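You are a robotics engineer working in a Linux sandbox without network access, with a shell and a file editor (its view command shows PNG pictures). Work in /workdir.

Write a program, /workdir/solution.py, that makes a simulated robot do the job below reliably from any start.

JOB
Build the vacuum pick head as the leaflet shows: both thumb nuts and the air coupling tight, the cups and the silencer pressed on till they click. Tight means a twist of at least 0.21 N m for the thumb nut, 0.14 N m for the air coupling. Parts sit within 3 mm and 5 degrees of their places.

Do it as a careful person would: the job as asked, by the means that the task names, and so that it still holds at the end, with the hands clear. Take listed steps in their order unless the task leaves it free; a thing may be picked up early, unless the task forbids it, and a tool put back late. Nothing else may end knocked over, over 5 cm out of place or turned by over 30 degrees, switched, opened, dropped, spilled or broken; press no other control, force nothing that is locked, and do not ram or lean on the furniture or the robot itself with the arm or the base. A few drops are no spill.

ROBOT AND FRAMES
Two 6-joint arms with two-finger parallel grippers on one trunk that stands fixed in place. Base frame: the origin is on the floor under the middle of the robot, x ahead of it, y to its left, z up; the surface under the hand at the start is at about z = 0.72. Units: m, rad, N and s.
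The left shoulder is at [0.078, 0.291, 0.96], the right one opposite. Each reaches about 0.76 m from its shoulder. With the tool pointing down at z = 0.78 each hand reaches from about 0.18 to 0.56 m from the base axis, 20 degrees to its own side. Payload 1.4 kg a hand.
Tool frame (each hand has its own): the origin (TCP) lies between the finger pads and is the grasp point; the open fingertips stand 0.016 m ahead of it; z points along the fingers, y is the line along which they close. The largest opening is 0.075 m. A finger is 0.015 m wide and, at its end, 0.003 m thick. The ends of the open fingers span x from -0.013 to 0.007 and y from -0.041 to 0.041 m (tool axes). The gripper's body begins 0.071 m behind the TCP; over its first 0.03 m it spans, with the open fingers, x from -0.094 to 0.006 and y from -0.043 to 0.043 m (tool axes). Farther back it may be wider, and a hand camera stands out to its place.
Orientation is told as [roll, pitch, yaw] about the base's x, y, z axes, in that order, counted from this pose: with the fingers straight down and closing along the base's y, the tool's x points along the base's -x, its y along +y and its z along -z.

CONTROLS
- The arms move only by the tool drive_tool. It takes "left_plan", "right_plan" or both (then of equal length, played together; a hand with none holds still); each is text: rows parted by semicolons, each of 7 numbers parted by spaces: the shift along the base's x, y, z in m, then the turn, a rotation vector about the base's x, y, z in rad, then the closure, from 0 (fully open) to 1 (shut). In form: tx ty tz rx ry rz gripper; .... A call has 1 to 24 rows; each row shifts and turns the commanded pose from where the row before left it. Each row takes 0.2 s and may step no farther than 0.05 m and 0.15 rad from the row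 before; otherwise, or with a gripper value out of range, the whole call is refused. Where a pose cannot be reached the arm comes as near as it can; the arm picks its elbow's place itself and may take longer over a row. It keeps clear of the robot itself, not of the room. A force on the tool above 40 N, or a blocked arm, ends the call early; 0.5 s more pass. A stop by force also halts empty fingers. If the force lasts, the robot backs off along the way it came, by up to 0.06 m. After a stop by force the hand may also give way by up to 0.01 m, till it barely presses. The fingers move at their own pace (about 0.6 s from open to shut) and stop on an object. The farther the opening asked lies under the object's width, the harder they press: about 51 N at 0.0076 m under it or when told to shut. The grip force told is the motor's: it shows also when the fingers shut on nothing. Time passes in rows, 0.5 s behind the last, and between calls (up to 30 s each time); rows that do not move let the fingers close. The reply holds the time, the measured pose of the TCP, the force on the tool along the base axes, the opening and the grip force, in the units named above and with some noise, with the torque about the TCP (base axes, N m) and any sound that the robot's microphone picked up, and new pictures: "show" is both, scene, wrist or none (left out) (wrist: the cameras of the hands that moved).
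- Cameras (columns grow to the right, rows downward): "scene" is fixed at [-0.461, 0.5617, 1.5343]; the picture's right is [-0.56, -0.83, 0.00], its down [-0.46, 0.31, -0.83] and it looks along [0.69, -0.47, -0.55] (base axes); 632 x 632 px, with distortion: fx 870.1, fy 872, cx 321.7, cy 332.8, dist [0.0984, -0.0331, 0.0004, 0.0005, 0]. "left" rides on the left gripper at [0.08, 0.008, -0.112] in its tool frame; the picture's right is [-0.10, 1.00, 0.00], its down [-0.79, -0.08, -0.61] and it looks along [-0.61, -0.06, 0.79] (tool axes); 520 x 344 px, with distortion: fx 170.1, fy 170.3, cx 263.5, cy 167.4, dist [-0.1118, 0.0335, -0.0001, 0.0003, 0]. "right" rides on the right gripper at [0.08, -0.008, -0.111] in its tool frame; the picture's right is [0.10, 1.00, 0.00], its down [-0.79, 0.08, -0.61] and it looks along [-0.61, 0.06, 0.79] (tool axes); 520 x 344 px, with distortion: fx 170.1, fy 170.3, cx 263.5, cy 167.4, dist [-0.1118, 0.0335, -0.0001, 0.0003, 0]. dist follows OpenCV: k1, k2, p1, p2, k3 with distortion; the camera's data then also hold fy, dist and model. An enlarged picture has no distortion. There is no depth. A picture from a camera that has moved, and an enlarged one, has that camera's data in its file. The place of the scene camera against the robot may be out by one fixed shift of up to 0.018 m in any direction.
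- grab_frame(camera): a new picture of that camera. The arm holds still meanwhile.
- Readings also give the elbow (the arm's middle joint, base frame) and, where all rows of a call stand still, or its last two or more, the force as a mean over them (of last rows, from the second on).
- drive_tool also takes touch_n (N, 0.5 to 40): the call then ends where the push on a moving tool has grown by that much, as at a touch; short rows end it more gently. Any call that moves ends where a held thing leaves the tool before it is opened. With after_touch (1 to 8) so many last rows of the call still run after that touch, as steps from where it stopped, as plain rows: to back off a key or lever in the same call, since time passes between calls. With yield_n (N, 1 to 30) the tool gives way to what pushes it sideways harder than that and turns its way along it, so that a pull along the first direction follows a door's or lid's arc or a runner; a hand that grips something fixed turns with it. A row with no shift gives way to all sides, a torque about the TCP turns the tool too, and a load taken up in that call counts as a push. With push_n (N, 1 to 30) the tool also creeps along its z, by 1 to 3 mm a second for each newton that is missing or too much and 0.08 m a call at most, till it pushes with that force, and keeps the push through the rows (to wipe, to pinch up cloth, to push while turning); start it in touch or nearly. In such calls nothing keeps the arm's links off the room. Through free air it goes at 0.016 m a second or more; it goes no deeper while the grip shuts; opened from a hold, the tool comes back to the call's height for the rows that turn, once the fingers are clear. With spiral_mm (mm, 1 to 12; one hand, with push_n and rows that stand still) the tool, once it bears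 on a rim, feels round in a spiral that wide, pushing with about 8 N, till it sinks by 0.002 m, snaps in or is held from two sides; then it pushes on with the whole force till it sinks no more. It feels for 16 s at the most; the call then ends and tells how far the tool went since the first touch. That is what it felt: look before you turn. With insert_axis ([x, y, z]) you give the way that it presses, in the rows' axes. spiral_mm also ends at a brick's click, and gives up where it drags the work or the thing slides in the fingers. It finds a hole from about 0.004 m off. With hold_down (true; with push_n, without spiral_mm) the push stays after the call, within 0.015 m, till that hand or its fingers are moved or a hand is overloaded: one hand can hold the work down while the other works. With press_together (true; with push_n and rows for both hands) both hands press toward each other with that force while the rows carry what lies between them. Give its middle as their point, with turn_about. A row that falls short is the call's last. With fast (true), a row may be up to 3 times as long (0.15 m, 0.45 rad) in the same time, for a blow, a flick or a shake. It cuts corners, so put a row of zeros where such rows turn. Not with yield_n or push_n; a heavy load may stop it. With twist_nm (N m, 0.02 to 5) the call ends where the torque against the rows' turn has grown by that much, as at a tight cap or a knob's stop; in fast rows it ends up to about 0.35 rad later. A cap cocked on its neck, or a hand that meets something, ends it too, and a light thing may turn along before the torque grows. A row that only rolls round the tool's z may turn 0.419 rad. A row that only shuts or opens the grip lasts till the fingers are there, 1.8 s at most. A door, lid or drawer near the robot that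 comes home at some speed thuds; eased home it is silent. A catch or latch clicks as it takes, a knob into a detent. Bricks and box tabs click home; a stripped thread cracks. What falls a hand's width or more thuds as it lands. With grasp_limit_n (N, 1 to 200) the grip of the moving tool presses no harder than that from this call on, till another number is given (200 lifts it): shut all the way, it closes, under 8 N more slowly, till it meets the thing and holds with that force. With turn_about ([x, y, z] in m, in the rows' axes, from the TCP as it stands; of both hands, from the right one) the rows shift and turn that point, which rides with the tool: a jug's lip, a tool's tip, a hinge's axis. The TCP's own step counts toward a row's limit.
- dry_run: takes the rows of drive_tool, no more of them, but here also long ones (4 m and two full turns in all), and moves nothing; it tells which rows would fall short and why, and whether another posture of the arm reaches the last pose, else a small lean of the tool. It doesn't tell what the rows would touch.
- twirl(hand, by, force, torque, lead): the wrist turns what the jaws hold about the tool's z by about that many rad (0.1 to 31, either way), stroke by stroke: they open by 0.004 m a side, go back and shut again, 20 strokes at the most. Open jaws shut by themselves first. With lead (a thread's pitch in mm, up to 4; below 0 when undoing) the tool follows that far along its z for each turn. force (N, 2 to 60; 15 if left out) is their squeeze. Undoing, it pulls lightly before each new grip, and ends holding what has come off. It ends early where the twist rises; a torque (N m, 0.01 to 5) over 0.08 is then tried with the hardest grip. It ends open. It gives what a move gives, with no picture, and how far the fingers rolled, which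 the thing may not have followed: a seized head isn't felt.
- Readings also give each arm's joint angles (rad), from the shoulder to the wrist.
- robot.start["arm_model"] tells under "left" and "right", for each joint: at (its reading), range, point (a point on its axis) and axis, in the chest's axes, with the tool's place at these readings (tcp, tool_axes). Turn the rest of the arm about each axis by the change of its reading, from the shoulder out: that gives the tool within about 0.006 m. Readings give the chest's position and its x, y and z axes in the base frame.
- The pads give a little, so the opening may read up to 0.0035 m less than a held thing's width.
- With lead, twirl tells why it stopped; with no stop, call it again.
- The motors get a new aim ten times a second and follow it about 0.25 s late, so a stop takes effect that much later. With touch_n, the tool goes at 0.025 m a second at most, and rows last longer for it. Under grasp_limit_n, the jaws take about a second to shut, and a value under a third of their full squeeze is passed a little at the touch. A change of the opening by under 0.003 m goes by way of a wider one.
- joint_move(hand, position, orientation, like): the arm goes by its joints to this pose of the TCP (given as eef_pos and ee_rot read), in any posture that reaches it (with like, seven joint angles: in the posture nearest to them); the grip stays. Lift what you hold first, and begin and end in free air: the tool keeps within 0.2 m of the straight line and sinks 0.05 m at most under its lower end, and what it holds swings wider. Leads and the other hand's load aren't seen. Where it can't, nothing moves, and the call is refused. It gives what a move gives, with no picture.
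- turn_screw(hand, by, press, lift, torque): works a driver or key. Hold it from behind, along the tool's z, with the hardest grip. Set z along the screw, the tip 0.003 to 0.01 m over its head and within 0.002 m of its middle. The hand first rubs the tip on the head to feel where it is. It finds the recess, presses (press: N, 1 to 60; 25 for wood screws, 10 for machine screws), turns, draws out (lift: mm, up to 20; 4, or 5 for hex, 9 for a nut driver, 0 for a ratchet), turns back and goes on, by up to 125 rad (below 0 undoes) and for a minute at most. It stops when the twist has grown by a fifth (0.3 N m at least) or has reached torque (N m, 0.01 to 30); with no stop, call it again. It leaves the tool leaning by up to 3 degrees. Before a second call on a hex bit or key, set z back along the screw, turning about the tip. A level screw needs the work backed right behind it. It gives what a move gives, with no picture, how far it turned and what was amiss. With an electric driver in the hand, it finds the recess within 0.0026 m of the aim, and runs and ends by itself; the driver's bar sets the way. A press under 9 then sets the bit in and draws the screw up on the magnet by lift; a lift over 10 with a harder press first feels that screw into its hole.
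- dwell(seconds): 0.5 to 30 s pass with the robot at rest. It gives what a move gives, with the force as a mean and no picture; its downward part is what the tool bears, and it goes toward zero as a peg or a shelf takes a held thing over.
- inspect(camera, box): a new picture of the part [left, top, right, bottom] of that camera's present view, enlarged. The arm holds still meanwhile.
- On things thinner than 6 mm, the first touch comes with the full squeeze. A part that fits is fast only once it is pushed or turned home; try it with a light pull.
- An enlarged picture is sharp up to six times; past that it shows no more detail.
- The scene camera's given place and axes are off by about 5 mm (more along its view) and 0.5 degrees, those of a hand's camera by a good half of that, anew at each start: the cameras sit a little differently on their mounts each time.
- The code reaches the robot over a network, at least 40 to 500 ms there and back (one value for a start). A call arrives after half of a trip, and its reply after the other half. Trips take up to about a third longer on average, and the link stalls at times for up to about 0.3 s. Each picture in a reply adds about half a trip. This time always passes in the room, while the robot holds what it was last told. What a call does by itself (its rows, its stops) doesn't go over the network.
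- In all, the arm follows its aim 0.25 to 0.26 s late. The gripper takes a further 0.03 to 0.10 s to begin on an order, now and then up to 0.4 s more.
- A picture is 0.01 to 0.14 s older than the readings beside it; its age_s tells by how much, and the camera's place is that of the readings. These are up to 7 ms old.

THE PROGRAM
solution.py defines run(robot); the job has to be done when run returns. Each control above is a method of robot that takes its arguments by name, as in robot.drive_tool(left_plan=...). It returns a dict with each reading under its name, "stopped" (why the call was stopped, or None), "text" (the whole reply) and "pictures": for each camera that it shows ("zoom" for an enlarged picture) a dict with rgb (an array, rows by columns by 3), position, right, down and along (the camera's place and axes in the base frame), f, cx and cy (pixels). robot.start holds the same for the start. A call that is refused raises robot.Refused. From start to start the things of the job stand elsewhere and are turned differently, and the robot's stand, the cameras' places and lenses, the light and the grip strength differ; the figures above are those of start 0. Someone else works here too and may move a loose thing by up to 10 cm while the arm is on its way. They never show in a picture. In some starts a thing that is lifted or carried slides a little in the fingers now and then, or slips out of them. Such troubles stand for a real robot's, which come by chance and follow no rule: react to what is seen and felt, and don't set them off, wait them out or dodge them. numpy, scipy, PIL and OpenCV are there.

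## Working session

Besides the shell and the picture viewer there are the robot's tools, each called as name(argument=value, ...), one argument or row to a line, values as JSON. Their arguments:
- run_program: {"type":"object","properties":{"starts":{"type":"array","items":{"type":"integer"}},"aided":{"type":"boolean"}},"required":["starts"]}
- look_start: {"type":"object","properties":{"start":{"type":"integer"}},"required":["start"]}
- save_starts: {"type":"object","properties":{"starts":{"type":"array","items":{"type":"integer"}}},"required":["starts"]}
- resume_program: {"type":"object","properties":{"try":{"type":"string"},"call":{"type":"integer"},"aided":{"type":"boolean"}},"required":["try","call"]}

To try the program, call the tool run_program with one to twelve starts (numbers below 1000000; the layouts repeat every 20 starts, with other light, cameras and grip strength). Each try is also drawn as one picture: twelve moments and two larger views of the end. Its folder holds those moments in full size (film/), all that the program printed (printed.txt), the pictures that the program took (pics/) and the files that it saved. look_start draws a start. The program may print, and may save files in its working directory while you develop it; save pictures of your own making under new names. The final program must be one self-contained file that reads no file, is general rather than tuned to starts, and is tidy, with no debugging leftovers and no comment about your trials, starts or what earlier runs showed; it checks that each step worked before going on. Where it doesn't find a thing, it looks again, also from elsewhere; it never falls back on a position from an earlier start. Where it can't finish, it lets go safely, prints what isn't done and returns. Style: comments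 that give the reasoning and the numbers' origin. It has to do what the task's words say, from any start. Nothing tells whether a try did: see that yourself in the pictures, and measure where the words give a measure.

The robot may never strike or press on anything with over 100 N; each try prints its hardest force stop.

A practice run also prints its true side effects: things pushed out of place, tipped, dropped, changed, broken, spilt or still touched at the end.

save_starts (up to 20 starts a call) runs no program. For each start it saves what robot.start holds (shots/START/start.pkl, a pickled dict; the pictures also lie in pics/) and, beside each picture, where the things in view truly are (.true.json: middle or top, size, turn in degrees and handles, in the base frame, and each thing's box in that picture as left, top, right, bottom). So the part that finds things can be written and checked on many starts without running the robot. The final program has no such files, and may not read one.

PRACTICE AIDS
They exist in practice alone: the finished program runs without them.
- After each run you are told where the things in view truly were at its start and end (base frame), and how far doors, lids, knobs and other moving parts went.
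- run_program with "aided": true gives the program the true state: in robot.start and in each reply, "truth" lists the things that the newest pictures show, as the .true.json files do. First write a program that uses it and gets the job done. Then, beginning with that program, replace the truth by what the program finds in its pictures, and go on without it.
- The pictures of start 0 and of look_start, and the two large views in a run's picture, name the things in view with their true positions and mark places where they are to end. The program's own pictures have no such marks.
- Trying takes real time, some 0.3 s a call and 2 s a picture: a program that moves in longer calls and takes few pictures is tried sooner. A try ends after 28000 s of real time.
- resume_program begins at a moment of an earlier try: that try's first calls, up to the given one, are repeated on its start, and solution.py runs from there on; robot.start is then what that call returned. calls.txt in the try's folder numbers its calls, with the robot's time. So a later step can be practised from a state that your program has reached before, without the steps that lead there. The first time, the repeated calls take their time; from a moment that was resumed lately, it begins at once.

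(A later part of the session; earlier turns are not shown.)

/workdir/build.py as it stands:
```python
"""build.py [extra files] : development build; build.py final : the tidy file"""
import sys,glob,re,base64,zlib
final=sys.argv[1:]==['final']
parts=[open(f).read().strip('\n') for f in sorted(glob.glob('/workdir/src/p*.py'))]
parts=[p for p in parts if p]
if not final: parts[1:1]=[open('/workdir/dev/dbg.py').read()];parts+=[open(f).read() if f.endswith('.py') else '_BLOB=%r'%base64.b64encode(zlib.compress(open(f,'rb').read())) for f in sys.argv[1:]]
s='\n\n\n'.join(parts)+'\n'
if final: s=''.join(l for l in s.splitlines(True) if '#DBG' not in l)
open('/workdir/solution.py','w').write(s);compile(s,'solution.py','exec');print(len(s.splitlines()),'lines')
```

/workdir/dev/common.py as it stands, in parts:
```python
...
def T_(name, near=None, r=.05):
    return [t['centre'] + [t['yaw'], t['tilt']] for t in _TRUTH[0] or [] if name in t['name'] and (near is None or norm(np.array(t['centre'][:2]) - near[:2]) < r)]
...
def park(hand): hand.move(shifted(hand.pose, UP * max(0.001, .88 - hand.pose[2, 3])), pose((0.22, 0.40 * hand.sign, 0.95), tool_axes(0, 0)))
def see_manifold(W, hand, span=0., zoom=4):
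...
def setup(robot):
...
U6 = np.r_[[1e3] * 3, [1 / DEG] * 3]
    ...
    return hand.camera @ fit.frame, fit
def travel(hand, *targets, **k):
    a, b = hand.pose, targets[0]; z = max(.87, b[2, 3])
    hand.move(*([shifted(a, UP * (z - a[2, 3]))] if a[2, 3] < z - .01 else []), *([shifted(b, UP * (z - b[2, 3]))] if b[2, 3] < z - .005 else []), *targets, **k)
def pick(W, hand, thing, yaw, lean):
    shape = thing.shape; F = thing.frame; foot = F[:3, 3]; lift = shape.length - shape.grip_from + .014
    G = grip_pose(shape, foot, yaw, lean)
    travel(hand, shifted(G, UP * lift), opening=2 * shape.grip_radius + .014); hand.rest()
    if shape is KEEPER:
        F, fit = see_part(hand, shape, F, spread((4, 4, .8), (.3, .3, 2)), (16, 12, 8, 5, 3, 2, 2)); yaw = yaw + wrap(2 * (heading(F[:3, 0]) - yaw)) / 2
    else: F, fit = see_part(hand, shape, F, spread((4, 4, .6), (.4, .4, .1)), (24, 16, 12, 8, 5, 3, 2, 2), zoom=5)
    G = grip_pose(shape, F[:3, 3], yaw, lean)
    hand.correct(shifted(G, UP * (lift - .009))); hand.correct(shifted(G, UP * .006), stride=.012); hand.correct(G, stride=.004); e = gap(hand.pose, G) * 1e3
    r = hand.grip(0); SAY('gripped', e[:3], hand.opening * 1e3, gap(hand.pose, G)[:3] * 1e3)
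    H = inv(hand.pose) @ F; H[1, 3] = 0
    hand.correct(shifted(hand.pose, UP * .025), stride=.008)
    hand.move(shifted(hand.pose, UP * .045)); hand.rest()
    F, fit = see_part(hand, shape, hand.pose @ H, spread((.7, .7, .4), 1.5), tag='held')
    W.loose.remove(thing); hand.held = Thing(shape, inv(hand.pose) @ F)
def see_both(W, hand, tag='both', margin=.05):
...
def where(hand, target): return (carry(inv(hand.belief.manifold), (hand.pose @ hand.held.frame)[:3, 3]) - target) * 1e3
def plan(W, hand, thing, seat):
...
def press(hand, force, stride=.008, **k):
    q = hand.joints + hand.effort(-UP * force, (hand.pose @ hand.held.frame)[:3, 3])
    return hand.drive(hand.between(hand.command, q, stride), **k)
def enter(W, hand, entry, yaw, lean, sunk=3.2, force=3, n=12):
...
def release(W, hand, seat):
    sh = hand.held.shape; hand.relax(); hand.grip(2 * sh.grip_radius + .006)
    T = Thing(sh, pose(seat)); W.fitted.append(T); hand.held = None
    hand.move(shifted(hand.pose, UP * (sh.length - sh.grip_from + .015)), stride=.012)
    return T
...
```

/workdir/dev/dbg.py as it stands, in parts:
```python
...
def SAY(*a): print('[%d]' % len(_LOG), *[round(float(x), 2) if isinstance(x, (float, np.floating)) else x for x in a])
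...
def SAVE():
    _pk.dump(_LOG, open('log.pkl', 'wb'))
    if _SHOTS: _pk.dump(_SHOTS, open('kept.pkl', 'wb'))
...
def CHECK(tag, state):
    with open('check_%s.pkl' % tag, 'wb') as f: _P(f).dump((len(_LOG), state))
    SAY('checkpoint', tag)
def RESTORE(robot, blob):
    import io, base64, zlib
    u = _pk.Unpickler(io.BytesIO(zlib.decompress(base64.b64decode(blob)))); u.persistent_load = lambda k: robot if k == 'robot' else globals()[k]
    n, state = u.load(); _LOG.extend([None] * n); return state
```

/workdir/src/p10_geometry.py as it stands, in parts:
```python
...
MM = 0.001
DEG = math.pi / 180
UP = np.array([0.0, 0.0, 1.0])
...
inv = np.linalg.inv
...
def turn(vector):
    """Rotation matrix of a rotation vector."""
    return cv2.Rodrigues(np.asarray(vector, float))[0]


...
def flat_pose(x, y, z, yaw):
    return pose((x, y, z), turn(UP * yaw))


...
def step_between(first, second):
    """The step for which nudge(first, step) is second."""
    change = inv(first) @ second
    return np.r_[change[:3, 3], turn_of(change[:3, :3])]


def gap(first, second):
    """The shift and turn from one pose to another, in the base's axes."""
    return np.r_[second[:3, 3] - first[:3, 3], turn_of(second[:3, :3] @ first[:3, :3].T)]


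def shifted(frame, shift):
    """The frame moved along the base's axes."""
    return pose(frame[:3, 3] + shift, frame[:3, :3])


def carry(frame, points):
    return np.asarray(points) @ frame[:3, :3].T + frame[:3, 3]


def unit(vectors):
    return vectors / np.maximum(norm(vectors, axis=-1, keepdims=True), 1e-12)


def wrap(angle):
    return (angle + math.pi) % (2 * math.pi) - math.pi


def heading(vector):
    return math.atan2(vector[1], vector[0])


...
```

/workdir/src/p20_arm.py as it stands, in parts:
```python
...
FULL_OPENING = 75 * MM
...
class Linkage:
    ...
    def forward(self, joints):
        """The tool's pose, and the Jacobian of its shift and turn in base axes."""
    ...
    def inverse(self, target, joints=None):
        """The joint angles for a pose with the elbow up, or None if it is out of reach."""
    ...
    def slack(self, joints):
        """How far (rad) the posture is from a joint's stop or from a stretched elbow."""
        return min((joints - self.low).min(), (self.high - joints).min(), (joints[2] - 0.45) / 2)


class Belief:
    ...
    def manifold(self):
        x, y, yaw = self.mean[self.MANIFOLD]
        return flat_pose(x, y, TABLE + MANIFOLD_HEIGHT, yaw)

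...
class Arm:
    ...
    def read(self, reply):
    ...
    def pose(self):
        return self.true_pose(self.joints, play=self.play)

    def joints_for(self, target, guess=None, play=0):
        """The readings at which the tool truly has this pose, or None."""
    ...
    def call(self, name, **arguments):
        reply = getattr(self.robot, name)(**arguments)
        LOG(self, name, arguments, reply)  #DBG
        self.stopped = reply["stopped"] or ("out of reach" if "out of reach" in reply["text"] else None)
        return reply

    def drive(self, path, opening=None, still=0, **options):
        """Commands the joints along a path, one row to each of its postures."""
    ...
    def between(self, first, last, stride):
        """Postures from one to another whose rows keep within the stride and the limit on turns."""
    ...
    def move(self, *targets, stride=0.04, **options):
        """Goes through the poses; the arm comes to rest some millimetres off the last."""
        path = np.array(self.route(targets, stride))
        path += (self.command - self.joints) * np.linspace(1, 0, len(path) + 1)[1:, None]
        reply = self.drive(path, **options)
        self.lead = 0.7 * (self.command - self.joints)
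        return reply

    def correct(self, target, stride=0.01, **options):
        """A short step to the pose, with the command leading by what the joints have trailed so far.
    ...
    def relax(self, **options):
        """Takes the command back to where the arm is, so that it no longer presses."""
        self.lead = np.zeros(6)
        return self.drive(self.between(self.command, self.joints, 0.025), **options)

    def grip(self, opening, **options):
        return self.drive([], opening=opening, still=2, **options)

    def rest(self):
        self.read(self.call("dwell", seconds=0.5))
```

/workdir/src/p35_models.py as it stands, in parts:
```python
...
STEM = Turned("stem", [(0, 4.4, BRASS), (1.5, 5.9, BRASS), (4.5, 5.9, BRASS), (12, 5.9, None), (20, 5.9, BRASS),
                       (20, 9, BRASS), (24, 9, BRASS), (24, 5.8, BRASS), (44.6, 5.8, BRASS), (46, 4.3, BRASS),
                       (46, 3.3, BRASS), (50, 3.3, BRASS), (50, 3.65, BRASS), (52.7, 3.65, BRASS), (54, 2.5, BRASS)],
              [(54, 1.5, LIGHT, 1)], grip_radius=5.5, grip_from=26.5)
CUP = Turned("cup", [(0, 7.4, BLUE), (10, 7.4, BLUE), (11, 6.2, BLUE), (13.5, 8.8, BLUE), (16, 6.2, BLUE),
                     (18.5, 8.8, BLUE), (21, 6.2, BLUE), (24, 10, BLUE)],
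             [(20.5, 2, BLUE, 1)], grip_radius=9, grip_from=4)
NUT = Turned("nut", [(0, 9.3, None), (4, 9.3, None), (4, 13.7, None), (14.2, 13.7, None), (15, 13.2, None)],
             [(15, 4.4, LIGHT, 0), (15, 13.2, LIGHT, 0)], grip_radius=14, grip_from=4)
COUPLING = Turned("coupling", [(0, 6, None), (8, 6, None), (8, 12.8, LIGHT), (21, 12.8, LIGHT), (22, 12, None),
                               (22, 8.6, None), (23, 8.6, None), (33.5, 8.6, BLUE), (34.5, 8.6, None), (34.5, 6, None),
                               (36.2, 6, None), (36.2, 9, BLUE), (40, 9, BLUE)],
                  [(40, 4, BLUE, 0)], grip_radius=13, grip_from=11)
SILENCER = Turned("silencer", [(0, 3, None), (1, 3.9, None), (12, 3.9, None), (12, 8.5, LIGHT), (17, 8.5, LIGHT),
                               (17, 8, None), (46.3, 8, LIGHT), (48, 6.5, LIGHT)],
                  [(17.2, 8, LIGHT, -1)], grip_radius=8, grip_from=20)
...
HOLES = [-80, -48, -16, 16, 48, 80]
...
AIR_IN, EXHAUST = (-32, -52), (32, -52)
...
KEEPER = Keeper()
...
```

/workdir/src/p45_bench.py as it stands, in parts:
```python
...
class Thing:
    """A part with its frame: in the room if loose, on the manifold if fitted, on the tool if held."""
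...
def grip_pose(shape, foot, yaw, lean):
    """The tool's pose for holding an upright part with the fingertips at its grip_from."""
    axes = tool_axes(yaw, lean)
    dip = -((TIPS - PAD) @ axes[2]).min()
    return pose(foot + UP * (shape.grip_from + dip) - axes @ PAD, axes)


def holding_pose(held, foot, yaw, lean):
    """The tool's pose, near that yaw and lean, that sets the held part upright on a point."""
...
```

View /workdir/runs/019_start0/film.png

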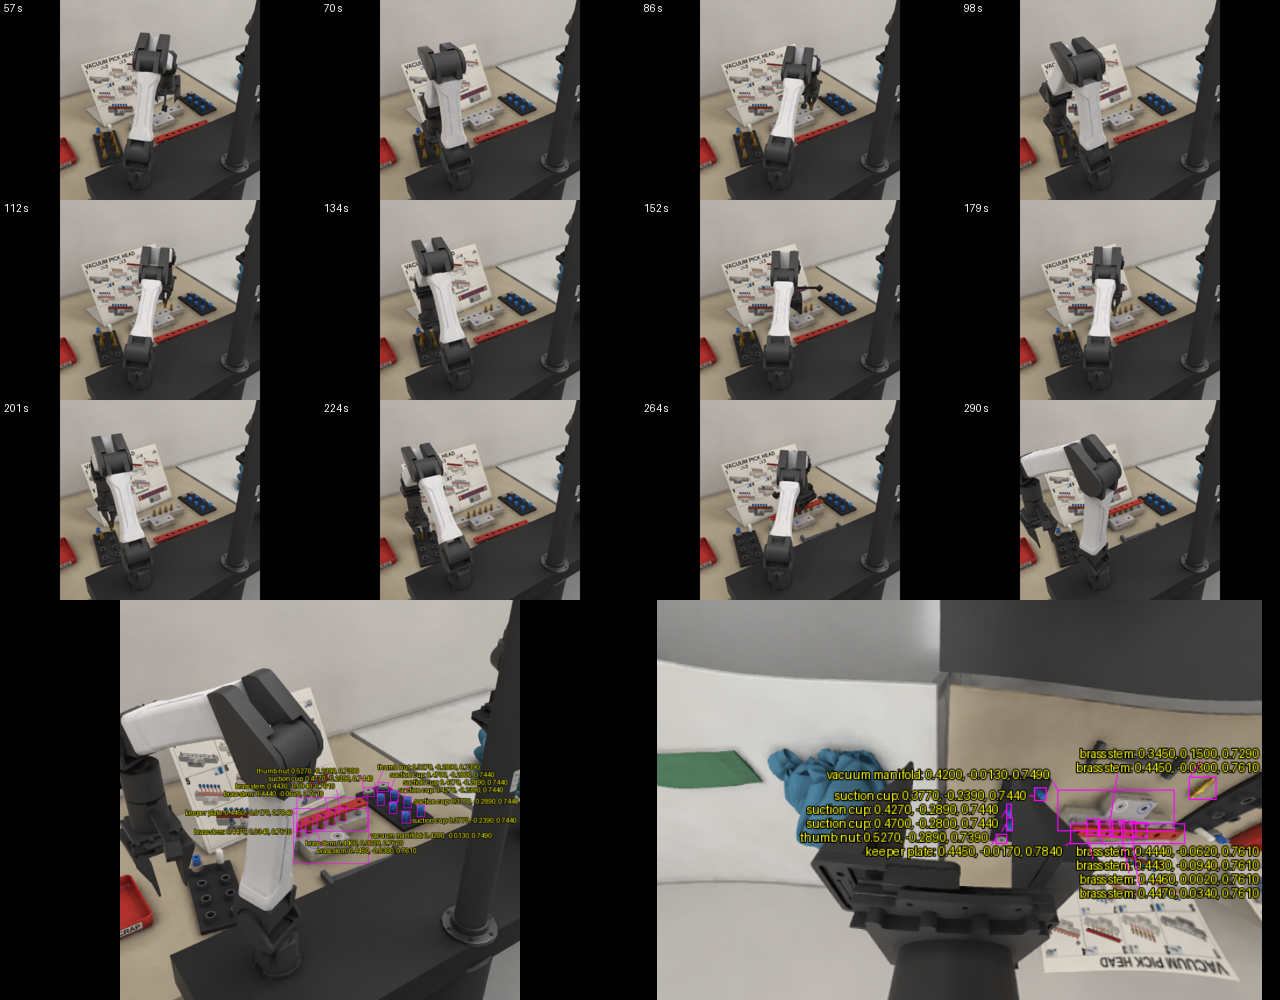

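```bash
cd /workdir && python3 - <<'E'
s=open('dev/common.py').read()
a=s.index('def travel(');b=s.index('def pick(')
s=s[:a]+'''def easy(hand, T):
    across = np.cross(unit((T[:3, 3] - hand.linkage.foot) * (1, 1, 0)), UP)
    for a in np.arange(0, 40, 3) * DEG:
        P = pose(T[:3, 3], turn(across * a) @ T[:3, :3]); q = hand.joints_for(P)
        if q is not None and hand.linkage.slack(q) > .03: return P
    return T
def travel(hand, *targets, **k):
    a, b = hand.pose, targets[0]; z = max(.86, b[2, 3])
    hand.move(*([easy(hand, shifted(a, UP * (z - a[2, 3])))] if a[2, 3] < z - .01 else []), *([easy(hand, shifted(b, UP * (z - b[2, 3])))] if b[2, 3] < z - .005 else []), *targets, **k)
def restore(robot):
    W, L, R = RESTORE(robot, _BLOB)[:3]
    for t in W.loose:
        if isinstance(t.shape, Keeper): t.shape = KEEPER
    W.loose += [Thing(COUPLING, W.off @ pose((.4705, .2735, .7355))), Thing(SILENCER, W.off @ pose((.4595, .2245, .7325)))]
    return W, L, R
def fetch(W, hand, shape, seat, entry, k=0):
    t = sorted([t for t in W.loose if t.shape is shape], key=lambda t: t.frame[0, 3])[k]
    c, lean, y0, y1 = plan(W, hand, t, seat)
    pick(W, hand, t, y0, lean)
    travel(hand, holding_pose(hand.held.frame, carry(W.belief.manifold, entry) + UP * .018, y1, lean))
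    return y1, lean
'''+s[b:]
open('dev/common.py','w').write(s)
E
cat > dev/e14.py <<'E'
def twirl(hand, **k):
    r = hand.call('twirl', hand=hand.side, **k); hand.read(r); hand.command = hand.joints.copy(); hand.closure = 1 - hand.opening / FULL_OPENING; return r
def run(robot):
    try:
        W, L, R = restore(robot); B = W.belief
        # silencer
        seat = np.array([*EXHAUST, -12]) * MM; entry = seat * (1, 1, 0)
        y1, lean = fetch(W, L, SILENCER, seat, entry)
        at = enter(W, L, entry, y1, lean)
        L.correct(at(-.014), stride=.005); SAY('in', where(L, seat), L.force)
        for f in (5, 10, 15, 20, 25):
            press(L, f, still=2); SAY('pressed', f, where(L, seat), L.force)
        release(W, L, seat)
        # stem and cup
        seat = np.array([16, 0, -20]) * MM; entry = seat * (1, 1, 0)
        y1, lean = fetch(W, L, STEM, seat, entry)
        at = enter(W, L, entry, y1, lean); L.correct(at(-.024), stride=.005); press(L, 5, still=1); release(W, L, seat); park(L)
        seat = np.array([16, 0, 26]) * MM; entry = np.array([16, 0, 34]) * MM
        y1, lean = fetch(W, R, CUP, seat, entry)
        at = enter(W, R, entry, y1, lean, sunk=2.5, n=6)
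        for f in (5, 10, 15, 20, 25):
            press(R, f, still=2); SAY('pressed', f, where(R, seat), R.force)
        release(W, R, seat); SAY(T_('cup', carry(B.manifold, seat), .015))
        # nut
        seat = np.array([126, 0, 12]) * MM; entry = np.array([126, 0, 24]) * MM
        y1, lean = fetch(W, R, NUT, seat, entry)
        at = enter(W, R, entry, y1, lean, sunk=2.5, n=6); SAY(T_('nut'))
        for i in range(6):
            q = R.command.copy(); q[5] -= .2 * 0
            P = R.linkage.forward(R.command)[0]; R.drive(R.between(R.command, R.linkage.inverse(P @ pose(axes=turn((0, 0, .25))), R.command), .01), still=2)
            SAY('turn', where(R, entry), R.force, R.moment, T_('nut', carry(B.manifold, seat), .015))
        for i in range(3):
            twirl(R, by=12, lead=1.25, force=30, torque=.25); SAY('twirl', where(R, entry), R.force, R.moment, T_('nut', carry(B.manifold, seat), .015))
    finally: SAVE()
E
python3 build.py dev/common.py runs/014_start0/check_setup.pkl dev/e14.py
```

```text
1121 lines
```

resume_program(
  try="014_start0",
  call=47,
  aided=true,
)

```text
start 0: the program ran to its end; ended at 401 s after 108 calls; force stops 0; side effects: none; picture: runs/020_start0/film.png
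truly, at the start (base frame, m): vacuum manifold middle [0.42, -0.013, 0.749], turned -92.0 degrees; brass stem middle [0.325, 0.308, 0.759], turned -103.0 degrees; brass stem middle [0.314, 0.259, 0.759], turned -103.0 degrees; brass stem middle [0.392, 0.293, 0.759], turned 161.0 degrees; brass stem middle [0.362, 0.248, 0.759], turned -103.0 degrees; brass stem middle [0.433, 0.273, 0.759], turned 150.0 degrees; brass stem middle [0.411, 0.236, 0.759], turned -103.0 degrees; keeper plate middle [0.294, -0.051, 0.74], turned -95.0 degrees; suction cup middle [0.377, -0.239, 0.744], turned -90.0 degrees; suction cup middle [0.377, -0.289, 0.744], turned -90.0 degrees; suction cup middle [0.427, -0.239, 0.744], turned -90.0 degrees; suction cup middle [0.427, -0.289, 0.744], turned -90.0 degrees; suction cup middle [0.477, -0.239, 0.744], turned -90.0 degrees; suction cup middle [0.47, -0.28, 0.744], turned -123.0 degrees; thumb nut middle [0.527, -0.239, 0.739], turned -90.0 degrees; thumb nut middle [0.527, -0.289, 0.739], turned -90.0 degrees
truly, at the end (base frame, m): vacuum manifold middle [0.423, -0.014, 0.749], turned -91.0 degrees; brass stem middle [0.325, 0.308, 0.759], turned -103.0 degrees; brass stem middle [0.448, -0.03, 0.761], turned 124.0 degrees; brass stem middle [0.392, 0.293, 0.759], turned 161.0 degrees; brass stem middle [0.362, 0.248, 0.759], turned -103.0 degrees; brass stem middle [0.433, 0.273, 0.759], turned 150.0 degrees; brass stem middle [0.411, 0.236, 0.759], turned -103.0 degrees; keeper plate middle [0.294, -0.051, 0.74], turned -95.0 degrees; suction cup middle [0.448, -0.03, 0.792], turned -116.0 degrees; suction cup middle [0.377, -0.289, 0.744], turned -90.0 degrees; suction cup middle [0.427, -0.239, 0.744], turned -90.0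 degrees; suction cup middle [0.427, -0.289, 0.744], turned -90.0 degrees; suction cup middle [0.477, -0.239, 0.744], turned -90.0 degrees; suction cup middle [0.47, -0.28, 0.744], turned -123.0 degrees; thumb nut middle [0.448, -0.14, 0.781], turned -162.0 degrees; thumb nut middle [0.527, -0.289, 0.739], turned -90.0 degrees
.77 [-0.05 -0.15 -0.13 -0.48 -0.04  0.  ]
[89] both 281/0.97 44/0.75 [0.38 0.7  0.27] [ 0.02  0.17 -0.03  0.23  0.03]
[94] enter 2 (0.4 0.1 1.3) (0.4 0.0 -1.4) (0.1 -1.5 -8.2) 0.5
[100] plan right cup 0.26 [  0.    11.47 -14.6 ]
[103] part_cup 85/0.87 [ 0.91 -1.37  0.67 -0.17 -0.28 -0.  ]
[107] gripped [ 1.25 -0.55 -0.14] 17.6 [0.6  0.12 0.01]
[111] held_cup 45/0.78 [-0.14  0.18  0.16 -0.09  0.34  0.  ]
[114] both 256/0.93 53/1.00 [-1.18 -0.82 -0.16] [-0.04  0.19 -0.1   0.67  0.04]
[119] enter 2 (-0.1 0.2 3.1) (-0.5 -0.7 -1.9) (0.5 -1.3 -7.0) 1.7
   [120] right stopped=None heard: snap
[120] pressed 5 [ 0.69 -0.2  -0.41] [0.32 0.35 5.  ]
[121] pressed 10 [ 0.76 -0.05 -1.12] [-3.49 -2.43  9.61]
[122] pressed 15 [ 0.99 -0.27 -1.92] [ 1.71  1.62 14.96]
[123] pressed 20 [ 1.06 -0.32 -2.82] [ 1.91  1.82 20.2 ]
[124] pressed 25 [ 1.59 -1.37 -3.9 ] [ 0.69  0.22 25.04]
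[127] [[0.445, -0.03, 0.792, -117.0, 0]]
[127] plan right nut 0.06 [ 0.    8.02 23.22]
[130] part_nut 89/0.86 [ 0.92 -2.44 -0.02  0.   -0.05  0.  ]
[134] gripped [-0.67  0.15 -1.11] 26.5 [-0.56 -0.02  0.89]
[138] held_nut 72/0.87 [ 0.11  0.55 -0.02 -0.88 -0.22 -0.  ]
[141] both 115/1.00 72/0.89 [ 1.34  0.32 -0.88] [ 0.   -0.06 -0.04 -0.19  0.05]
[146] enter 2 (-0.8 -0.2 1.7) (-0.5 -0.2 -0.5) (-0.1 -0.5 -3.3) 2.0
[146] [[0.442, -0.14, 0.781, -75.0, 0], [0.527, -0.289, 0.739, -90.0, 0]]
[147] turn [-0.48 -0.72 -3.51] [-1.47 -0.39  0.69] [ 0.02 -0.07  0.04] [[0.442, -0.14, 0.781, -89.0, 0]]
[148] turn [-0.49 -0.89 -3.42] [1.77 1.9  1.31] [-0.07 -0.03  0.11] [[0.442, -0.14, 0.781, -103.0, 0]]
[149] turn [-0.45 -0.88 -3.54] [5.68 3.84 1.28] [-0.37  0.25  0.04] [[0.442, -0.14, 0.781, -118.0, 0]]
[150] turn [-0.77 -0.85 -3.49] [3.73 2.87 1.  ] [-0.26  0.12  0.03] [[0.442, -0.14, 0.781, -132.0, 0]]
[151] turn [-1.48 -0.54 -3.37] [4.65 3.34 0.52] [-0.34  0.42  0.02] [[0.442, -0.14, 0.781, -147.0, 0]]
[152] turn [-1.55 -0.27 -3.47] [4.58 3.1  1.24] [-0.25  0.31  0.06] [[0.442, -0.14, 0.781, -161.0, 0]]
   [153] right stopped=None fingers rolled: 0.052 | strokes: 3
[153] twirl [  0.34   1.86 -25.47] [-0.33  0.69 -0.09] [-0.05  0.01  0.05] [[0.442, -0.14, 0.781, -163.0, 0]]
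   [154] right stopped=None fingers rolled: 0.052 | strokes: 3
[154] twirl [  2.92   2.69 -47.69] [-0.1   0.21 -0.33] [-0.02  0.03  0.04] [[0.444, -0.14, 0.781, -162.0, 0]]
   [155] right stopped=None fingers rolled: 0.052 | strokes: 3
[155] twirl [  5.93   0.02 -59.81] [0.14 0.69 1.87] [-0.09 -0.15 -0.03] [[0.448, -0.14, 0.781, -162.0, 0]]
```

```bash
cd /workdir; cut -c1-420 runs/020_start0/printed.txt
```

```text
[47] plan left silencer 0.28 [  8.   -10.14 -45.64]
[50] part_silencer 99/0.71 [-0.85  1.81  0.49  0.19  0.32 -0.  ]
[54] gripped [ 0.07  0.03 -0.66] 15.2 [ 0.46  0.39 -0.53]
[58] held_silencer 40/0.75 [ 0.59  0.05  0.04  0.09 -0.32  0.  ]
[61] both 124/0.99 37/0.71 [0.48 0.66 0.03] [ 0.1   0.   -0.02  0.05 -0.28]
[66] enter 2 (-0.1 0.6 2.2) (0.0 0.2 -2.0) (-0.2 -0.8 -7.9) 0.2
[67] in [0.88 0.11 1.33] [-1.7  1.7  1.2]
   [68] left stopped=None heard: snap
[68] pressed 5 [ 0.09 -0.44  0.23] [-1.34  1.07  3.88]
[69] pressed 10 [-0.3  -0.83 -0.4 ] [ 0.2  -0.25  9.8 ]
[70] pressed 15 [-0.54 -0.79 -1.49] [ 0.79 -0.57 13.81]
[71] pressed 20 [-0.86 -1.11 -2.08] [ 0.25 -0.32 19.18]
[72] pressed 25 [-1.54 -1.56 -3.15] [-0.44  0.28 25.18]
[75] plan left stem 0.52 [   0.     -8.52 -140.15]
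[78] part_stem 88/0.75 [-0.38 -0.44 -0.03 -0.15  0.16  0.  ]
[82] gripped [-0.03  0.13 -0.14] 10.3 [ 0.16 -0.05 -0.34]
[86] held_stem 47/0.77 [-0.05 -0.15 -0.13 -0.48 -0.04  0.  ]
[89] both 281/0.97 44/0.75 [0.38 0.7  0.27] [ 0.02  0.17 -0.03  0.23  0.03]
[94] enter 2 (0.4 0.1 1.3) (0.4 0.0 -1.4) (0.1 -1.5 -8.2) 0.5
[100] plan right cup 0.26 [  0.    11.47 -14.6 ]
[103] part_cup 85/0.87 [ 0.91 -1.37  0.67 -0.17 -0.28 -0.  ]
[107] gripped [ 1.25 -0.55 -0.14] 17.6 [0.6  0.12 0.01]
[111] held_cup 45/0.78 [-0.14  0.18  0.16 -0.09  0.34  0.  ]
[114] both 256/0.93 53/1.00 [-1.18 -0.82 -0.16] [-0.04  0.19 -0.1   0.67  0.04]
[119] enter 2 (-0.1 0.2 3.1) (-0.5 -0.7 -1.9) (0.5 -1.3 -7.0) 1.7
   [120] right stopped=None heard: snap
[120] pressed 5 [ 0.69 -0.2  -0.41] [0.32 0.35 5.  ]
[121] pressed 10 [ 0.76 -0.05 -1.12] [-3.49 -2.43  9.61]
[122] pressed 15 [ 0.99 -0.27 -1.92] [ 1.71  1.62 14.96]
[123] pressed 20 [ 1.06 -0.32 -2.82] [ 1.91  1.82 20.2 ]
[124] pressed 25 [ 1.59 -1.37 -3.9 ] [ 0.69  0.22 25.04]
[127] [[0.445, -0.03, 0.792, -117.0, 0]]
[127] plan right nut 0.06 [ 0.    8.02 23.22]
[130] part_nut 89/0.86 [ 0.92 -2.44 -0.02  0.   -0.05  0.  ]
[134] gripped [-0.67  0.15 -1.11] 26.5 [-0.56 -0.02  0.89]
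[138] held_nut 72/0.87 [ 0.11  0.55 -0.02 -0.88 -0.22 -0.  ]
[141] both 115/1.00 72/0.89 [ 1.34  0.32 -0.88] [ 0.   -0.06 -0.04 -0.19  0.05]
[146] enter 2 (-0.8 -0.2 1.7) (-0.5 -0.2 -0.5) (-0.1 -0.5 -3.3) 2.0
[146] [[0.442, -0.14, 0.781, -75.0, 0], [0.527, -0.289, 0.739, -90.0, 0]]
[147] turn [-0.48 -0.72 -3.51] [-1.47 -0.39  0.69] [ 0.02 -0.07  0.04] [[0.442, -0.14, 0.781, -89.0, 0]]
[148] turn [-0.49 -0.89 -3.42] [1.77 1.9  1.31] [-0.07 -0.03  0.11] [[0.442, -0.14, 0.781, -103.0, 0]]
[149] turn [-0.45 -0.88 -3.54] [5.68 3.84 1.28] [-0.37  0.25  0.04] [[0.442, -0.14, 0.781, -118.0, 0]]
[150] turn [-0.77 -0.85 -3.49] [3.73 2.87 1.  ] [-0.26  0.12  0.03] [[0.442, -0.14, 0.781, -132.0, 0]]
[151] turn [-1.48 -0.54 -3.37] [4.65 3.34 0.52] [-0.34  0.42  0.02] [[0.442, -0.14, 0.781, -147.0, 0]]
[152] turn [-1.55 -0.27 -3.47] [4.58 3.1  1.24] [-0.25  0.31  0.06] [[0.442, -0.14, 0.781, -161.0, 0]]
   [153] right stopped=None fingers rolled: 0.052 | strokes: 3
[153] twirl [  0.34   1.86 -25.47] [-0.33  0.69 -0.09] [-0.05  0.01  0.05] [[0.442, -0.14, 0.781, -163.0, 0]]
   [154] right stopped=None fingers rolled: 0.052 | strokes: 3
[154] twirl [  2.92   2.69 -47.69] [-0.1   0.21 -0.33] [-0.02  0.03  0.04] [[0.444, -0.14, 0.781, -162.0, 0]]
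   [155] right stopped=None fingers rolled: 0.052 | strokes: 3
[155] twirl [  5.93   0.02 -59.81] [0.14 0.69 1.87] [-0.09 -0.15 -0.03] [[0.448, -0.14, 0.781, -162.0, 0]]
```

```bash
cd /workdir && cat >> dev/common.py <<'E'
def put_keeper(W, L):
    B = W.belief; t = [t for t in W.loose if t.shape is KEEPER][0]; seat = np.array([0, 0, 4]) * MM
    c, lean, y0, y1 = plan(W, L, t, seat)
    pick(W, L, t, y0, lean)
    flip = 0 if math.cos(y1 - y0) * ((L.pose @ L.held.frame)[:3, 0] @ B.manifold[:3, 0]) > 0 else math.pi
    at = lambda z: B.manifold @ flat_pose(0, 0, z, flip) @ inv(L.held.frame)
    err = lambda: step_between(B.manifold @ flat_pose(0, 0, .004, flip), L.pose @ L.held.frame) * U6
    travel(L, at(.055)); L.rest(); see_both(W, L)
    L.correct(at(.046)); SAY(err()); L.correct(at(.040), stride=.004); SAY(err())
    for z in (.036, .030, .026, .020, .012, .004, -.002):
        lead = L.lead.copy(); L.correct(at(z), stride=.003); SAY(z, err(), L.force)
        if z < .03: L.lead = lead
    press(L, 5, still=1); SAY(err(), L.force)
    L.relax(); L.grip(.04); W.fitted.append(Thing(KEEPER, pose(seat))); L.held = None
    L.move(shifted(L.pose, UP * .05), stride=.012); L.rest(); see_manifold(W, L); SAY(T_('keeper'))
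def strokes(W, hand, shape, seat, z, yaw, lean, half, n, pitch, name):
    B = W.belief; mid = yaw; turned = 0; lead = hand.lead.copy()
    def arc(a, b, z):
        foot = carry(B.manifold, seat * (1, 1, 0) + UP * z); out = []; q = hand.joints
        for y in np.linspace(a, b, int(abs(a - b) / .12) + 2):
            q = hand.joints_for(grip_pose(shape, foot, y, lean), q); out.append(q + lead)
        return out
    for i in range(n):
        hand.drive(arc(yaw, mid - half, z), opening=0, twist_nm=.15); now = heading(hand.pose[:3, 1]) - math.pi / 2
        turned += wrap(yaw - now) % (2 * math.pi); z = max(seat[2], z - pitch * (yaw - (mid - half)) / 2 / math.pi)
        SAY('stroke', i, turned, z * 1e3, where(hand, seat), hand.force[2], hand.moment[2], (hand.command - hand.joints)[5] * 1e3, T_(name, carry(B.manifold, seat), .015))
        if hand.stopped: return now
        hand.drive([], opening=2 * shape.grip_radius + .007, still=1)
        hand.drive(arc(now, mid + half, z)); yaw = mid + half
        e = gap(hand.pose, grip_pose(shape, carry(B.manifold, seat * (1, 1, 0) + UP * z), yaw, lean))[:3] * 1e3
        lead += .5 * (hand.command - hand.joints - lead) * (1, 1, 1, 1, 1, 0)
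        hand.drive([], opening=0, still=1); SAY('   regrip', e, hand.opening * 1e3)
def tighten(hand, shape, name, n=8):
    for i in range(n):
        q = hand.command.copy(); q[5] += SIGN6 * .008
        hand.drive([q], still=2); SAY('tighten', (hand.command - hand.joints) * 1e3, hand.joints[5] * 1e3, hand.moment, hand.force)
SIGN6 = -1
E
cat > dev/e15.py <<'E'
def run(robot):
    try:
        W, L, R = setup(robot); B = W.belief
        W.loose += [Thing(COUPLING, W.off @ pose((.4705, .2735, .7355))), Thing(SILENCER, W.off @ pose((.4595, .2245, .7325)))]
        CHECK('setup', (W, L, R))
        for x in HOLES[::-1]:
            seat = np.array([x, 0, -20]) * MM; entry = seat * (1, 1, 0)
            y1, lean = fetch(W, L, STEM, seat, entry)
            at = enter(W, L, entry, y1, lean); L.correct(at(-.024), stride=.005); press(L, 4); release(W, L, seat)
        CHECK('stems', (W, L, R))
        put_keeper(W, L); park(L)
        CHECK('keeper', (W, L, R))
        seat = np.array([126, 0, 12]) * MM; entry = np.array([126, 0, 24]) * MM
        y1, lean = fetch(W, R, NUT, seat, entry)
        at = enter(W, R, entry, y1, lean, sunk=2.5, n=8); SAY(T_('nut'))
        CHECK('nut', (W, L, R, y1, lean))
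        R.lead *= .5
        now = strokes(W, R, NUT, seat, .0205, y1, lean, 1.2, 14, .00125, 'nut')
        CHECK('down', (W, L, R, y1, lean))
    finally: SAVE()
E
python3 build.py dev/common.py dev/e15.py
```

```text
1141 lines
```

run_program(
  starts=[0],
  aided=true,
)

```text
start 0: the program crashed; ended at 285 s after 223 calls; force stops 0; side effects: none; picture: runs/021_start0/film.png
truly, at the start (base frame, m): vacuum manifold middle [0.42, -0.013, 0.749], turned -92.0 degrees; brass stem middle [0.325, 0.308, 0.759], turned -103.0 degrees; brass stem middle [0.314, 0.259, 0.759], turned -103.0 degrees; brass stem middle [0.392, 0.293, 0.759], turned 161.0 degrees; brass stem middle [0.362, 0.248, 0.759], turned -103.0 degrees; brass stem middle [0.433, 0.273, 0.759], turned 150.0 degrees; brass stem middle [0.411, 0.236, 0.759], turned -103.0 degrees; keeper plate middle [0.294, -0.051, 0.74], turned -95.0 degrees; suction cup middle [0.377, -0.239, 0.744], turned -90.0 degrees; suction cup middle [0.377, -0.289, 0.744], turned -90.0 degrees; suction cup middle [0.427, -0.239, 0.744], turned -90.0 degrees; suction cup middle [0.427, -0.289, 0.744], turned -90.0 degrees; suction cup middle [0.477, -0.239, 0.744], turned -90.0 degrees; suction cup middle [0.47, -0.28, 0.744], turned -123.0 degrees; thumb nut middle [0.527, -0.239, 0.739], turned -90.0 degrees; thumb nut middle [0.527, -0.289, 0.739], turned -90.0 degrees
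truly, at the end (base frame, m): vacuum manifold middle [0.42, -0.013, 0.749], turned -92.0 degrees; brass stem middle [0.444, -0.061, 0.761], turned -149.0 degrees; brass stem middle [0.443, -0.094, 0.761], turned -140.0 degrees; brass stem middle [0.446, 0.002, 0.761], turned 124.0 degrees; brass stem middle [0.445, -0.03, 0.761], turned -35.0 degrees; brass stem middle [0.449, 0.067, 0.761], turned 123.0 degrees; brass stem middle [0.448, 0.035, 0.761], turned -88.0 degrees; keeper plate middle [0.446, -0.014, 0.762], turned -92.0 degrees; suction cup middle [0.377, -0.239, 0.744], turned -90.0 degrees; suction cup middle [0.377, -0.289, 0.744], turned -90.0 degrees; suction cup middle [0.427, -0.239, 0.744], turned -90.0 degrees; suction cup middle [0.427, -0.289, 0.744], turned -90.0 degrees; suction cup middle [0.477, -0.239, 0.744], turned -90.0 degrees; suction cup middle [0.47, -0.28, 0.744], turned -123.0 degrees; thumb nut middle [0.527, -0.239, 0.739], turned -90.0 degrees; thumb nut middle [0.527, -0.289, 0.739], turned -90.0 degrees
ft stem 0.0 [  0.    -3.32 -30.47]
[174] part_stem 90/0.77 [ 1.25  0.9  -0.14 -0.02 -0.38  0.  ]
[178] gripped [-0.08 -0.   -0.48] 10.6 [-0.75  0.14  0.01]
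[182] held_stem 56/0.85 [ 0.04 -0.23 -0.12  0.19 -0.27 -0.  ]
[185] both 300/0.89 60/0.97 [-1.59  0.43 -0.32] [-0.23  0.01 -0.04 -0.01  0.25]
[189] enter 1 (0.2 -0.7 1.6) (1.6 0.0 -3.3) -0.5
[194] checkpoint stems
[194] plan left keeper 0.84 [  8.   -94.41 -91.38]
[197] part_keeper 308/0.98 [ 1.4   1.17  2.17 -0.   -0.23  0.34]
[201] gripped [-1.25  1.91 -1.73] 29.3 [-0.75  1.42 -1.74]
[205] held_keeper 203/0.97 [ 0.49  0.02  0.1   0.84 -0.13 -0.26]
[208] both 163/1.00 188/0.94 [ 1.56 -0.59  0.34] [-0.33 -0.39 -0.1   0.21 -0.3 ]
[209] [-2.43 -1.08 39.59 -0.49  0.4  -0.01]
[210] [-1.66 -0.7  31.2  -0.49  0.16  0.09]
[211] 0.04 [-1.5  -0.61 30.49 -0.47  0.23 -0.  ] [ 0.2  2.3 -1.6]
[212] 0.03 [-0.31  0.36 24.03 -0.13 -0.1  -0.01] [ 1.7 -1.8 -0.8]
[213] 0.03 [-0.84 -0.29 20.04 -0.25  0.   -0.02] [-0.6  0.2 -2.2]
[214] 0.02 [-0.09  0.78 18.45  0.02 -0.19  0.01] [ 1.  -0.2 -0.3]
[215] 0.01 [ 0.21  0.88 11.68  0.13 -0.3   0.04] [-0.4  0.4 -0.7]
[216] 0.0 [ 0.19  0.71  4.2   0.13 -0.3  -0.02] [-0.4  0.1 -1.4]
[217] -0.0 [ 0.02  0.66  0.09  0.01 -0.2   0.03] [ 0.8 -0.5  1. ]
[218] [-0.37  0.34 -1.12 -0.24 -0.05  0.02] [ 1.5 -1.2  5.6]
[223] [[0.446, -0.014, 0.762, -92.0, 0]]
Traceback (most recent call last):
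  File "solution.py", line 1131, in run
    put_keeper(W, L); park(L)
                      ~~~~^^^
  File "solution.py", line 943, in park
    def park(hand): hand.move(shifted(hand.pose, UP * max(0.001, .88 - hand.pose[2, 3])), pose((0.22, 0.40 * hand.sign, 0.95), tool_axes(0, 0)))
                    ~~~~~~~~~^^^^^^^^^^^^^^^^^^^^^^^^^^^^^^^^^^^^^^^^^^^^^^^^^^^^^^^^^^^^^^^^^^^^^^^^^^^^^^^^^^^^^^^^^^^^^^^^^^^^^^^^^^^^^^^^^^^
  File "solution.py", line 348, in move
    path = np.array(self.route(targets, stride))
                    ~~~~~~~~~~^^^^^^^^^^^^^^^^^
  File "solution.py", line 334, in route
    leg = self.between(joints, self.reach(target), stride)
                               ~~~~~~~~~~^^^^^^^^
  File "solution.py", line 291, in reach
    raise Trouble(f"the {self.side} hand cannot reach {target[:3, 3].round(3)}")
<run_path>.Trouble: the left hand cannot reach [ 0.45 -0.01  0.88]
```

```bash
cd /workdir; grep -v "part_\|held_\|gripped\|plan\|both" runs/021_start0/printed.txt | cut -c1-260
```

```text
[8] eye 239/1.00 [ 2.51  0.42 -1.2  -3.76  0.01  3.26]
[10] search 0.69 [ 0.45 -0.02 -1.57]
[31] eye 242/1.00 [-2.57  1.07  4.37 -2.22 -0.95  1.75]
[47] manifold [447.18  -8.15 -91.41] [445.98 -13.91 754.  ] -92.0
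[47] checkpoint setup
[65] enter 1 (0.5 0.0 2.5) (-0.0 -0.3 -3.9) 1.2
[89] enter 2 (-1.1 -0.2 -1.0) (-0.7 -0.0 -1.8) (0.2 -0.6 -5.5) 1.9
[118] enter 7 (-0.1 0.8 3.0) (0.4 1.6 -0.9) (0.4 1.3 -0.7) (0.3 1.3 -0.8) (0.3 1.2 -0.4) (-0.0 0.9 -0.8) (1.0 -0.2 -1.4) (0.2 -1.3 -4.6) 0.7
[142] enter 2 (-0.7 0.5 2.1) (0.3 0.4 -1.1) (0.3 -0.7 -8.9) -1.0
[166] enter 2 (-0.3 -1.0 0.7) (0.3 0.3 -1.0) (-0.2 -0.7 -8.1) 0.5
[189] enter 1 (0.2 -0.7 1.6) (1.6 0.0 -3.3) -0.5
[194] checkpoint stems
[209] [-2.43 -1.08 39.59 -0.49  0.4  -0.01]
[210] [-1.66 -0.7  31.2  -0.49  0.16  0.09]
[211] 0.04 [-1.5  -0.61 30.49 -0.47  0.23 -0.  ] [ 0.2  2.3 -1.6]
[212] 0.03 [-0.31  0.36 24.03 -0.13 -0.1  -0.01] [ 1.7 -1.8 -0.8]
[213] 0.03 [-0.84 -0.29 20.04 -0.25  0.   -0.02] [-0.6  0.2 -2.2]
[214] 0.02 [-0.09  0.78 18.45  0.02 -0.19  0.01] [ 1.  -0.2 -0.3]
[215] 0.01 [ 0.21  0.88 11.68  0.13 -0.3   0.04] [-0.4  0.4 -0.7]
[216] 0.0 [ 0.19  0.71  4.2   0.13 -0.3  -0.02] [-0.4  0.1 -1.4]
[217] -0.0 [ 0.02  0.66  0.09  0.01 -0.2   0.03] [ 0.8 -0.5  1. ]
[218] [-0.37  0.34 -1.12 -0.24 -0.05  0.02] [ 1.5 -1.2  5.6]
[223] [[0.446, -0.014, 0.762, -92.0, 0]]
Traceback (most recent call last):
  File "solution.py", line 1131, in run
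    put_keeper(W, L); park(L)
                      ~~~~^^^
  File "solution.py", line 943, in park
    def park(hand): hand.move(shifted(hand.pose, UP * max(0.001, .88 - hand.pose[2, 3])), pose((0.22, 0.40 * hand.sign, 0.95), tool_axes(0, 0)))
                    ~~~~~~~~~^^^^^^^^^^^^^^^^^^^^^^^^^^^^^^^^^^^^^^^^^^^^^^^^^^^^^^^^^^^^^^^^^^^^^^^^^^^^^^^^^^^^^^^^^^^^^^^^^^^^^^^^^^^^^^^^^^^
  File "solution.py", line 348, in move
    path = np.array(self.route(targets, stride))
                    ~~~~~~~~~~^^^^^^^^^^^^^^^^^
  File "solution.py", line 334, in route
    leg = self.between(joints, self.reach(target), stride)
                               ~~~~~~~~~~^^^^^^^^
  File "solution.py", line 291, in reach
    raise Trouble(f"the {self.side} hand cannot reach {target[:3, 3].round(3)}")
<run_path>.Trouble: the left hand cannot reach [ 0.45 -0.01  0.88]
```

```bash
cd /workdir && sed -i 's/^def park(hand): hand.move(shifted(hand.pose, UP \* max(0.001, .88 - hand.pose\[2, 3\])),/def park(hand): hand.move(easy(hand, shifted(hand.pose, UP * max(0.001, .88 - hand.pose[2, 3]))),/' dev/common.py && cat > dev/e16.py <<'E'
def run(robot):
    try:
        W, L, R = RESTORE(robot, _BLOB); B = W.belief
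        put_keeper(W, L); park(L)
        seat = np.array([126, 0, 12]) * MM; entry = np.array([126, 0, 24]) * MM
        y1, lean = fetch(W, R, NUT, seat, entry)
        at = enter(W, R, entry, y1, lean, sunk=2.5, n=8); SAY(T_('nut'))
        R.lead *= .5
        now = strokes(W, R, NUT, seat, .0205, y1, lean, 1.0, 24, .00125, 'nut')
        R.relax(); SAY(R.command - R.joints, R.moment)
        tighten(R, NUT, 'nut', 8); SAY(T_('nut'), T_('manifold'))
    finally: SAVE()
E
python3 build.py dev/common.py runs/021_start0/check_stems.pkl dev/e16.py
```

```text
1136 lines
```

resume_program(
  try="021_start0",
  call=194,
  aided=true,
)

```text
start 0: the program ran to its end; ended at 324 s after 58 calls; force stops 0; side effects: keeper nut is still touched; picture: runs/022_start0/film.png
truly, at the start (base frame, m): vacuum manifold middle [0.42, -0.013, 0.749], turned -92.0 degrees; brass stem middle [0.325, 0.308, 0.759], turned -103.0 degrees; brass stem middle [0.314, 0.259, 0.759], turned -103.0 degrees; brass stem middle [0.392, 0.293, 0.759], turned 161.0 degrees; brass stem middle [0.362, 0.248, 0.759], turned -103.0 degrees; brass stem middle [0.433, 0.273, 0.759], turned 150.0 degrees; brass stem middle [0.411, 0.236, 0.759], turned -103.0 degrees; keeper plate middle [0.294, -0.051, 0.74], turned -95.0 degrees; suction cup middle [0.377, -0.239, 0.744], turned -90.0 degrees; suction cup middle [0.377, -0.289, 0.744], turned -90.0 degrees; suction cup middle [0.427, -0.239, 0.744], turned -90.0 degrees; suction cup middle [0.427, -0.289, 0.744], turned -90.0 degrees; suction cup middle [0.477, -0.239, 0.744], turned -90.0 degrees; suction cup middle [0.47, -0.28, 0.744], turned -123.0 degrees; thumb nut middle [0.527, -0.239, 0.739], turned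 -90.0 degrees; thumb nut middle [0.527, -0.289, 0.739], turned -90.0 degrees
truly, at the end (base frame, m): vacuum manifold middle [0.42, -0.013, 0.749], turned -92.0 degrees; brass stem middle [0.444, -0.061, 0.761], turned -149.0 degrees; brass stem middle [0.443, -0.094, 0.761], turned -141.0 degrees; brass stem middle [0.418, 0.006, 0.763], turned 78.0 degrees; brass stem middle [0.446, -0.029, 0.761], turned -47.0 degrees; brass stem middle [0.448, 0.066, 0.761], turned 124.0 degrees; brass stem middle [0.448, 0.034, 0.761], turned -86.0 degrees; keeper plate middle [0.502, -0.009, 0.724], turned -92.0 degrees; suction cup middle [0.377, -0.239, 0.744], turned -90.0 degrees; suction cup middle [0.377, -0.289, 0.744], turned -90.0 degrees; suction cup middle [0.427, -0.239, 0.744], turned -90.0 degrees; suction cup middle [0.427, -0.289, 0.744], turned -90.0 degrees; suction cup middle [0.477, -0.239, 0.744], turned -90.0 degrees; suction cup middle [0.47, -0.28, 0.744], turned -123.0 degrees; thumb nut middle [0.442, -0.14, 0.781], turned -86.0 degrees; thumb nut middle [0.527, -0.289, 0.739], turned -90.0 degrees
.90 189/0.96 [ 1.46 -0.46  0.24] [-0.28 -0.42 -0.1   0.22 -0.21]
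[209] [-0.66 -0.34 41.   -0.15  0.25 -0.07]
[210] [ 0.16  0.01 40.23  0.06 -0.16 -0.04]
[211] 0.04 [ 0.66  0.37 39.83  0.17 -0.28  0.03] [ 5.1 -5.   5.3]
[212] 0.03 [ 1.38  0.97 39.61  0.71 -0.76 -0.02] [ 8.9 -7.3  6.1]
[213] 0.03 [ 1.12  1.81 38.19  0.6  -0.76  0.05] [ 2.5 -2.4  7.2]
[214] 0.02 [ 1.44  2.24 36.9   0.7  -0.87  0.07] [ 2.6 -2.2  8.8]
[215] 0.01 [ 1.79  2.69 35.69  0.8  -0.9   0.1 ] [ 0.2  0.  10.4]
[216] 0.0 [ 1.64  2.26 34.13  0.92 -1.02  0.14] [ 0.2  0.2 13.3]
[217] -0.0 [ 1.55  2.29 33.74  0.91 -1.02  0.12] [ 0.5 -0.1 15.6]
[218] [ 0.18  2.17 35.62  0.6  -0.88  0.26] [ 2.9 -0.8  5. ]
[223] man 403/0.69 [ 0.95  0.05  0.56  0.56  1.84 -2.97]
[223] [[0.502, -0.009, 0.724, -92.0, 180]]
[224] plan right nut 0.14 [ 0.    8.18 23.42]
[227] part_nut 93/0.89 [ 0.67 -2.2  -0.12 -0.06 -0.07 -0.  ]
[231] gripped [-0.2  -0.12 -0.35] 26.6 [-0.25 -0.19 -0.64]
[235] held_nut 79/0.93 [ 0.15  0.44 -0.12 -0.48 -0.27  0.  ]
[238] both 142/0.83 74/0.91 [ 0.85 -0.48 -0.28] [-0.09 -0.07 -0.01 -0.12  0.23]
[242] enter 1 (-0.4 -0.1 -0.3) (-0.8 -0.3 -2.6) 0.1
[242] [[0.442, -0.14, 0.782, -74.0, 1], [0.527, -0.289, 0.739, -90.0, 0]]
   [243] right stopped=stopped in row 4 (right hand): the torque grew by the amount asked; the commanded pose is now the measured one stopped in row 4 (right hand): the torque grew by the amount asked; the commanded pose is now the measured one
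[243] stroke 0 0.25 20.3 [-1.2  -1.78  8.5 ] 0.3 -0.03 0.0 [[0.442, -0.14, 0.781, -89.0, 0]]
[244] [-0. -0.  0. -0. -0. -0.] [-0.01  0.01 -0.02]
[245] tighten [-0.84  1.06 -1.8   1.81 -0.17 -5.83] 195.53 [-0.05 -0.03 -0.08] [-2.13 -0.28 -0.38]
[246] tighten [-0.08 -0.25  2.94 -0.31 -0.28 -6.07] 187.76 [-0.11  0.04 -0.04] [-0.47  0.67 -0.27]
[247] tighten [-1.13 -1.22  3.55 -1.65  0.15 -8.12] 181.81 [-0.15  0.04 -0.03] [ 2.63  1.95 -0.21]
[248] tighten [-1.83 -0.8   2.77 -0.82  0.26 -4.8 ] 170.5 [-0.22  0.06 -0.06] [-0.11  0.7  -0.36]
[249] tighten [ -1.83  -0.8    2.77  -0.81   0.26 -12.8 ] 170.49 [-0.17  0.06 -0.05] [-0.18  0.34 -0.27]
[250] tighten [-1.65 -1.93  4.74 -1.66  2.55 -4.6 ] 154.29 [-0.19 -0.01 -0.03] [2.49 2.37 0.25]
[251] tighten [-2.47 -3.66  7.61 -4.53  2.91 -6.42] 148.12 [-0.2   0.   -0.03] [ 0.27  1.16 -0.24]
[252] tighten [-3.1  -4.7   8.71 -6.59  1.26 -8.06] 141.75 [-0.09 -0.12 -0.02] [-4.47 -0.75 -0.17]
[252] [[0.442, -0.14, 0.781, -86.0, 0], [0.527, -0.289, 0.739, -90.0, 0]] [[0.42, -0.013, 0.749, -92.0, 0]]
```

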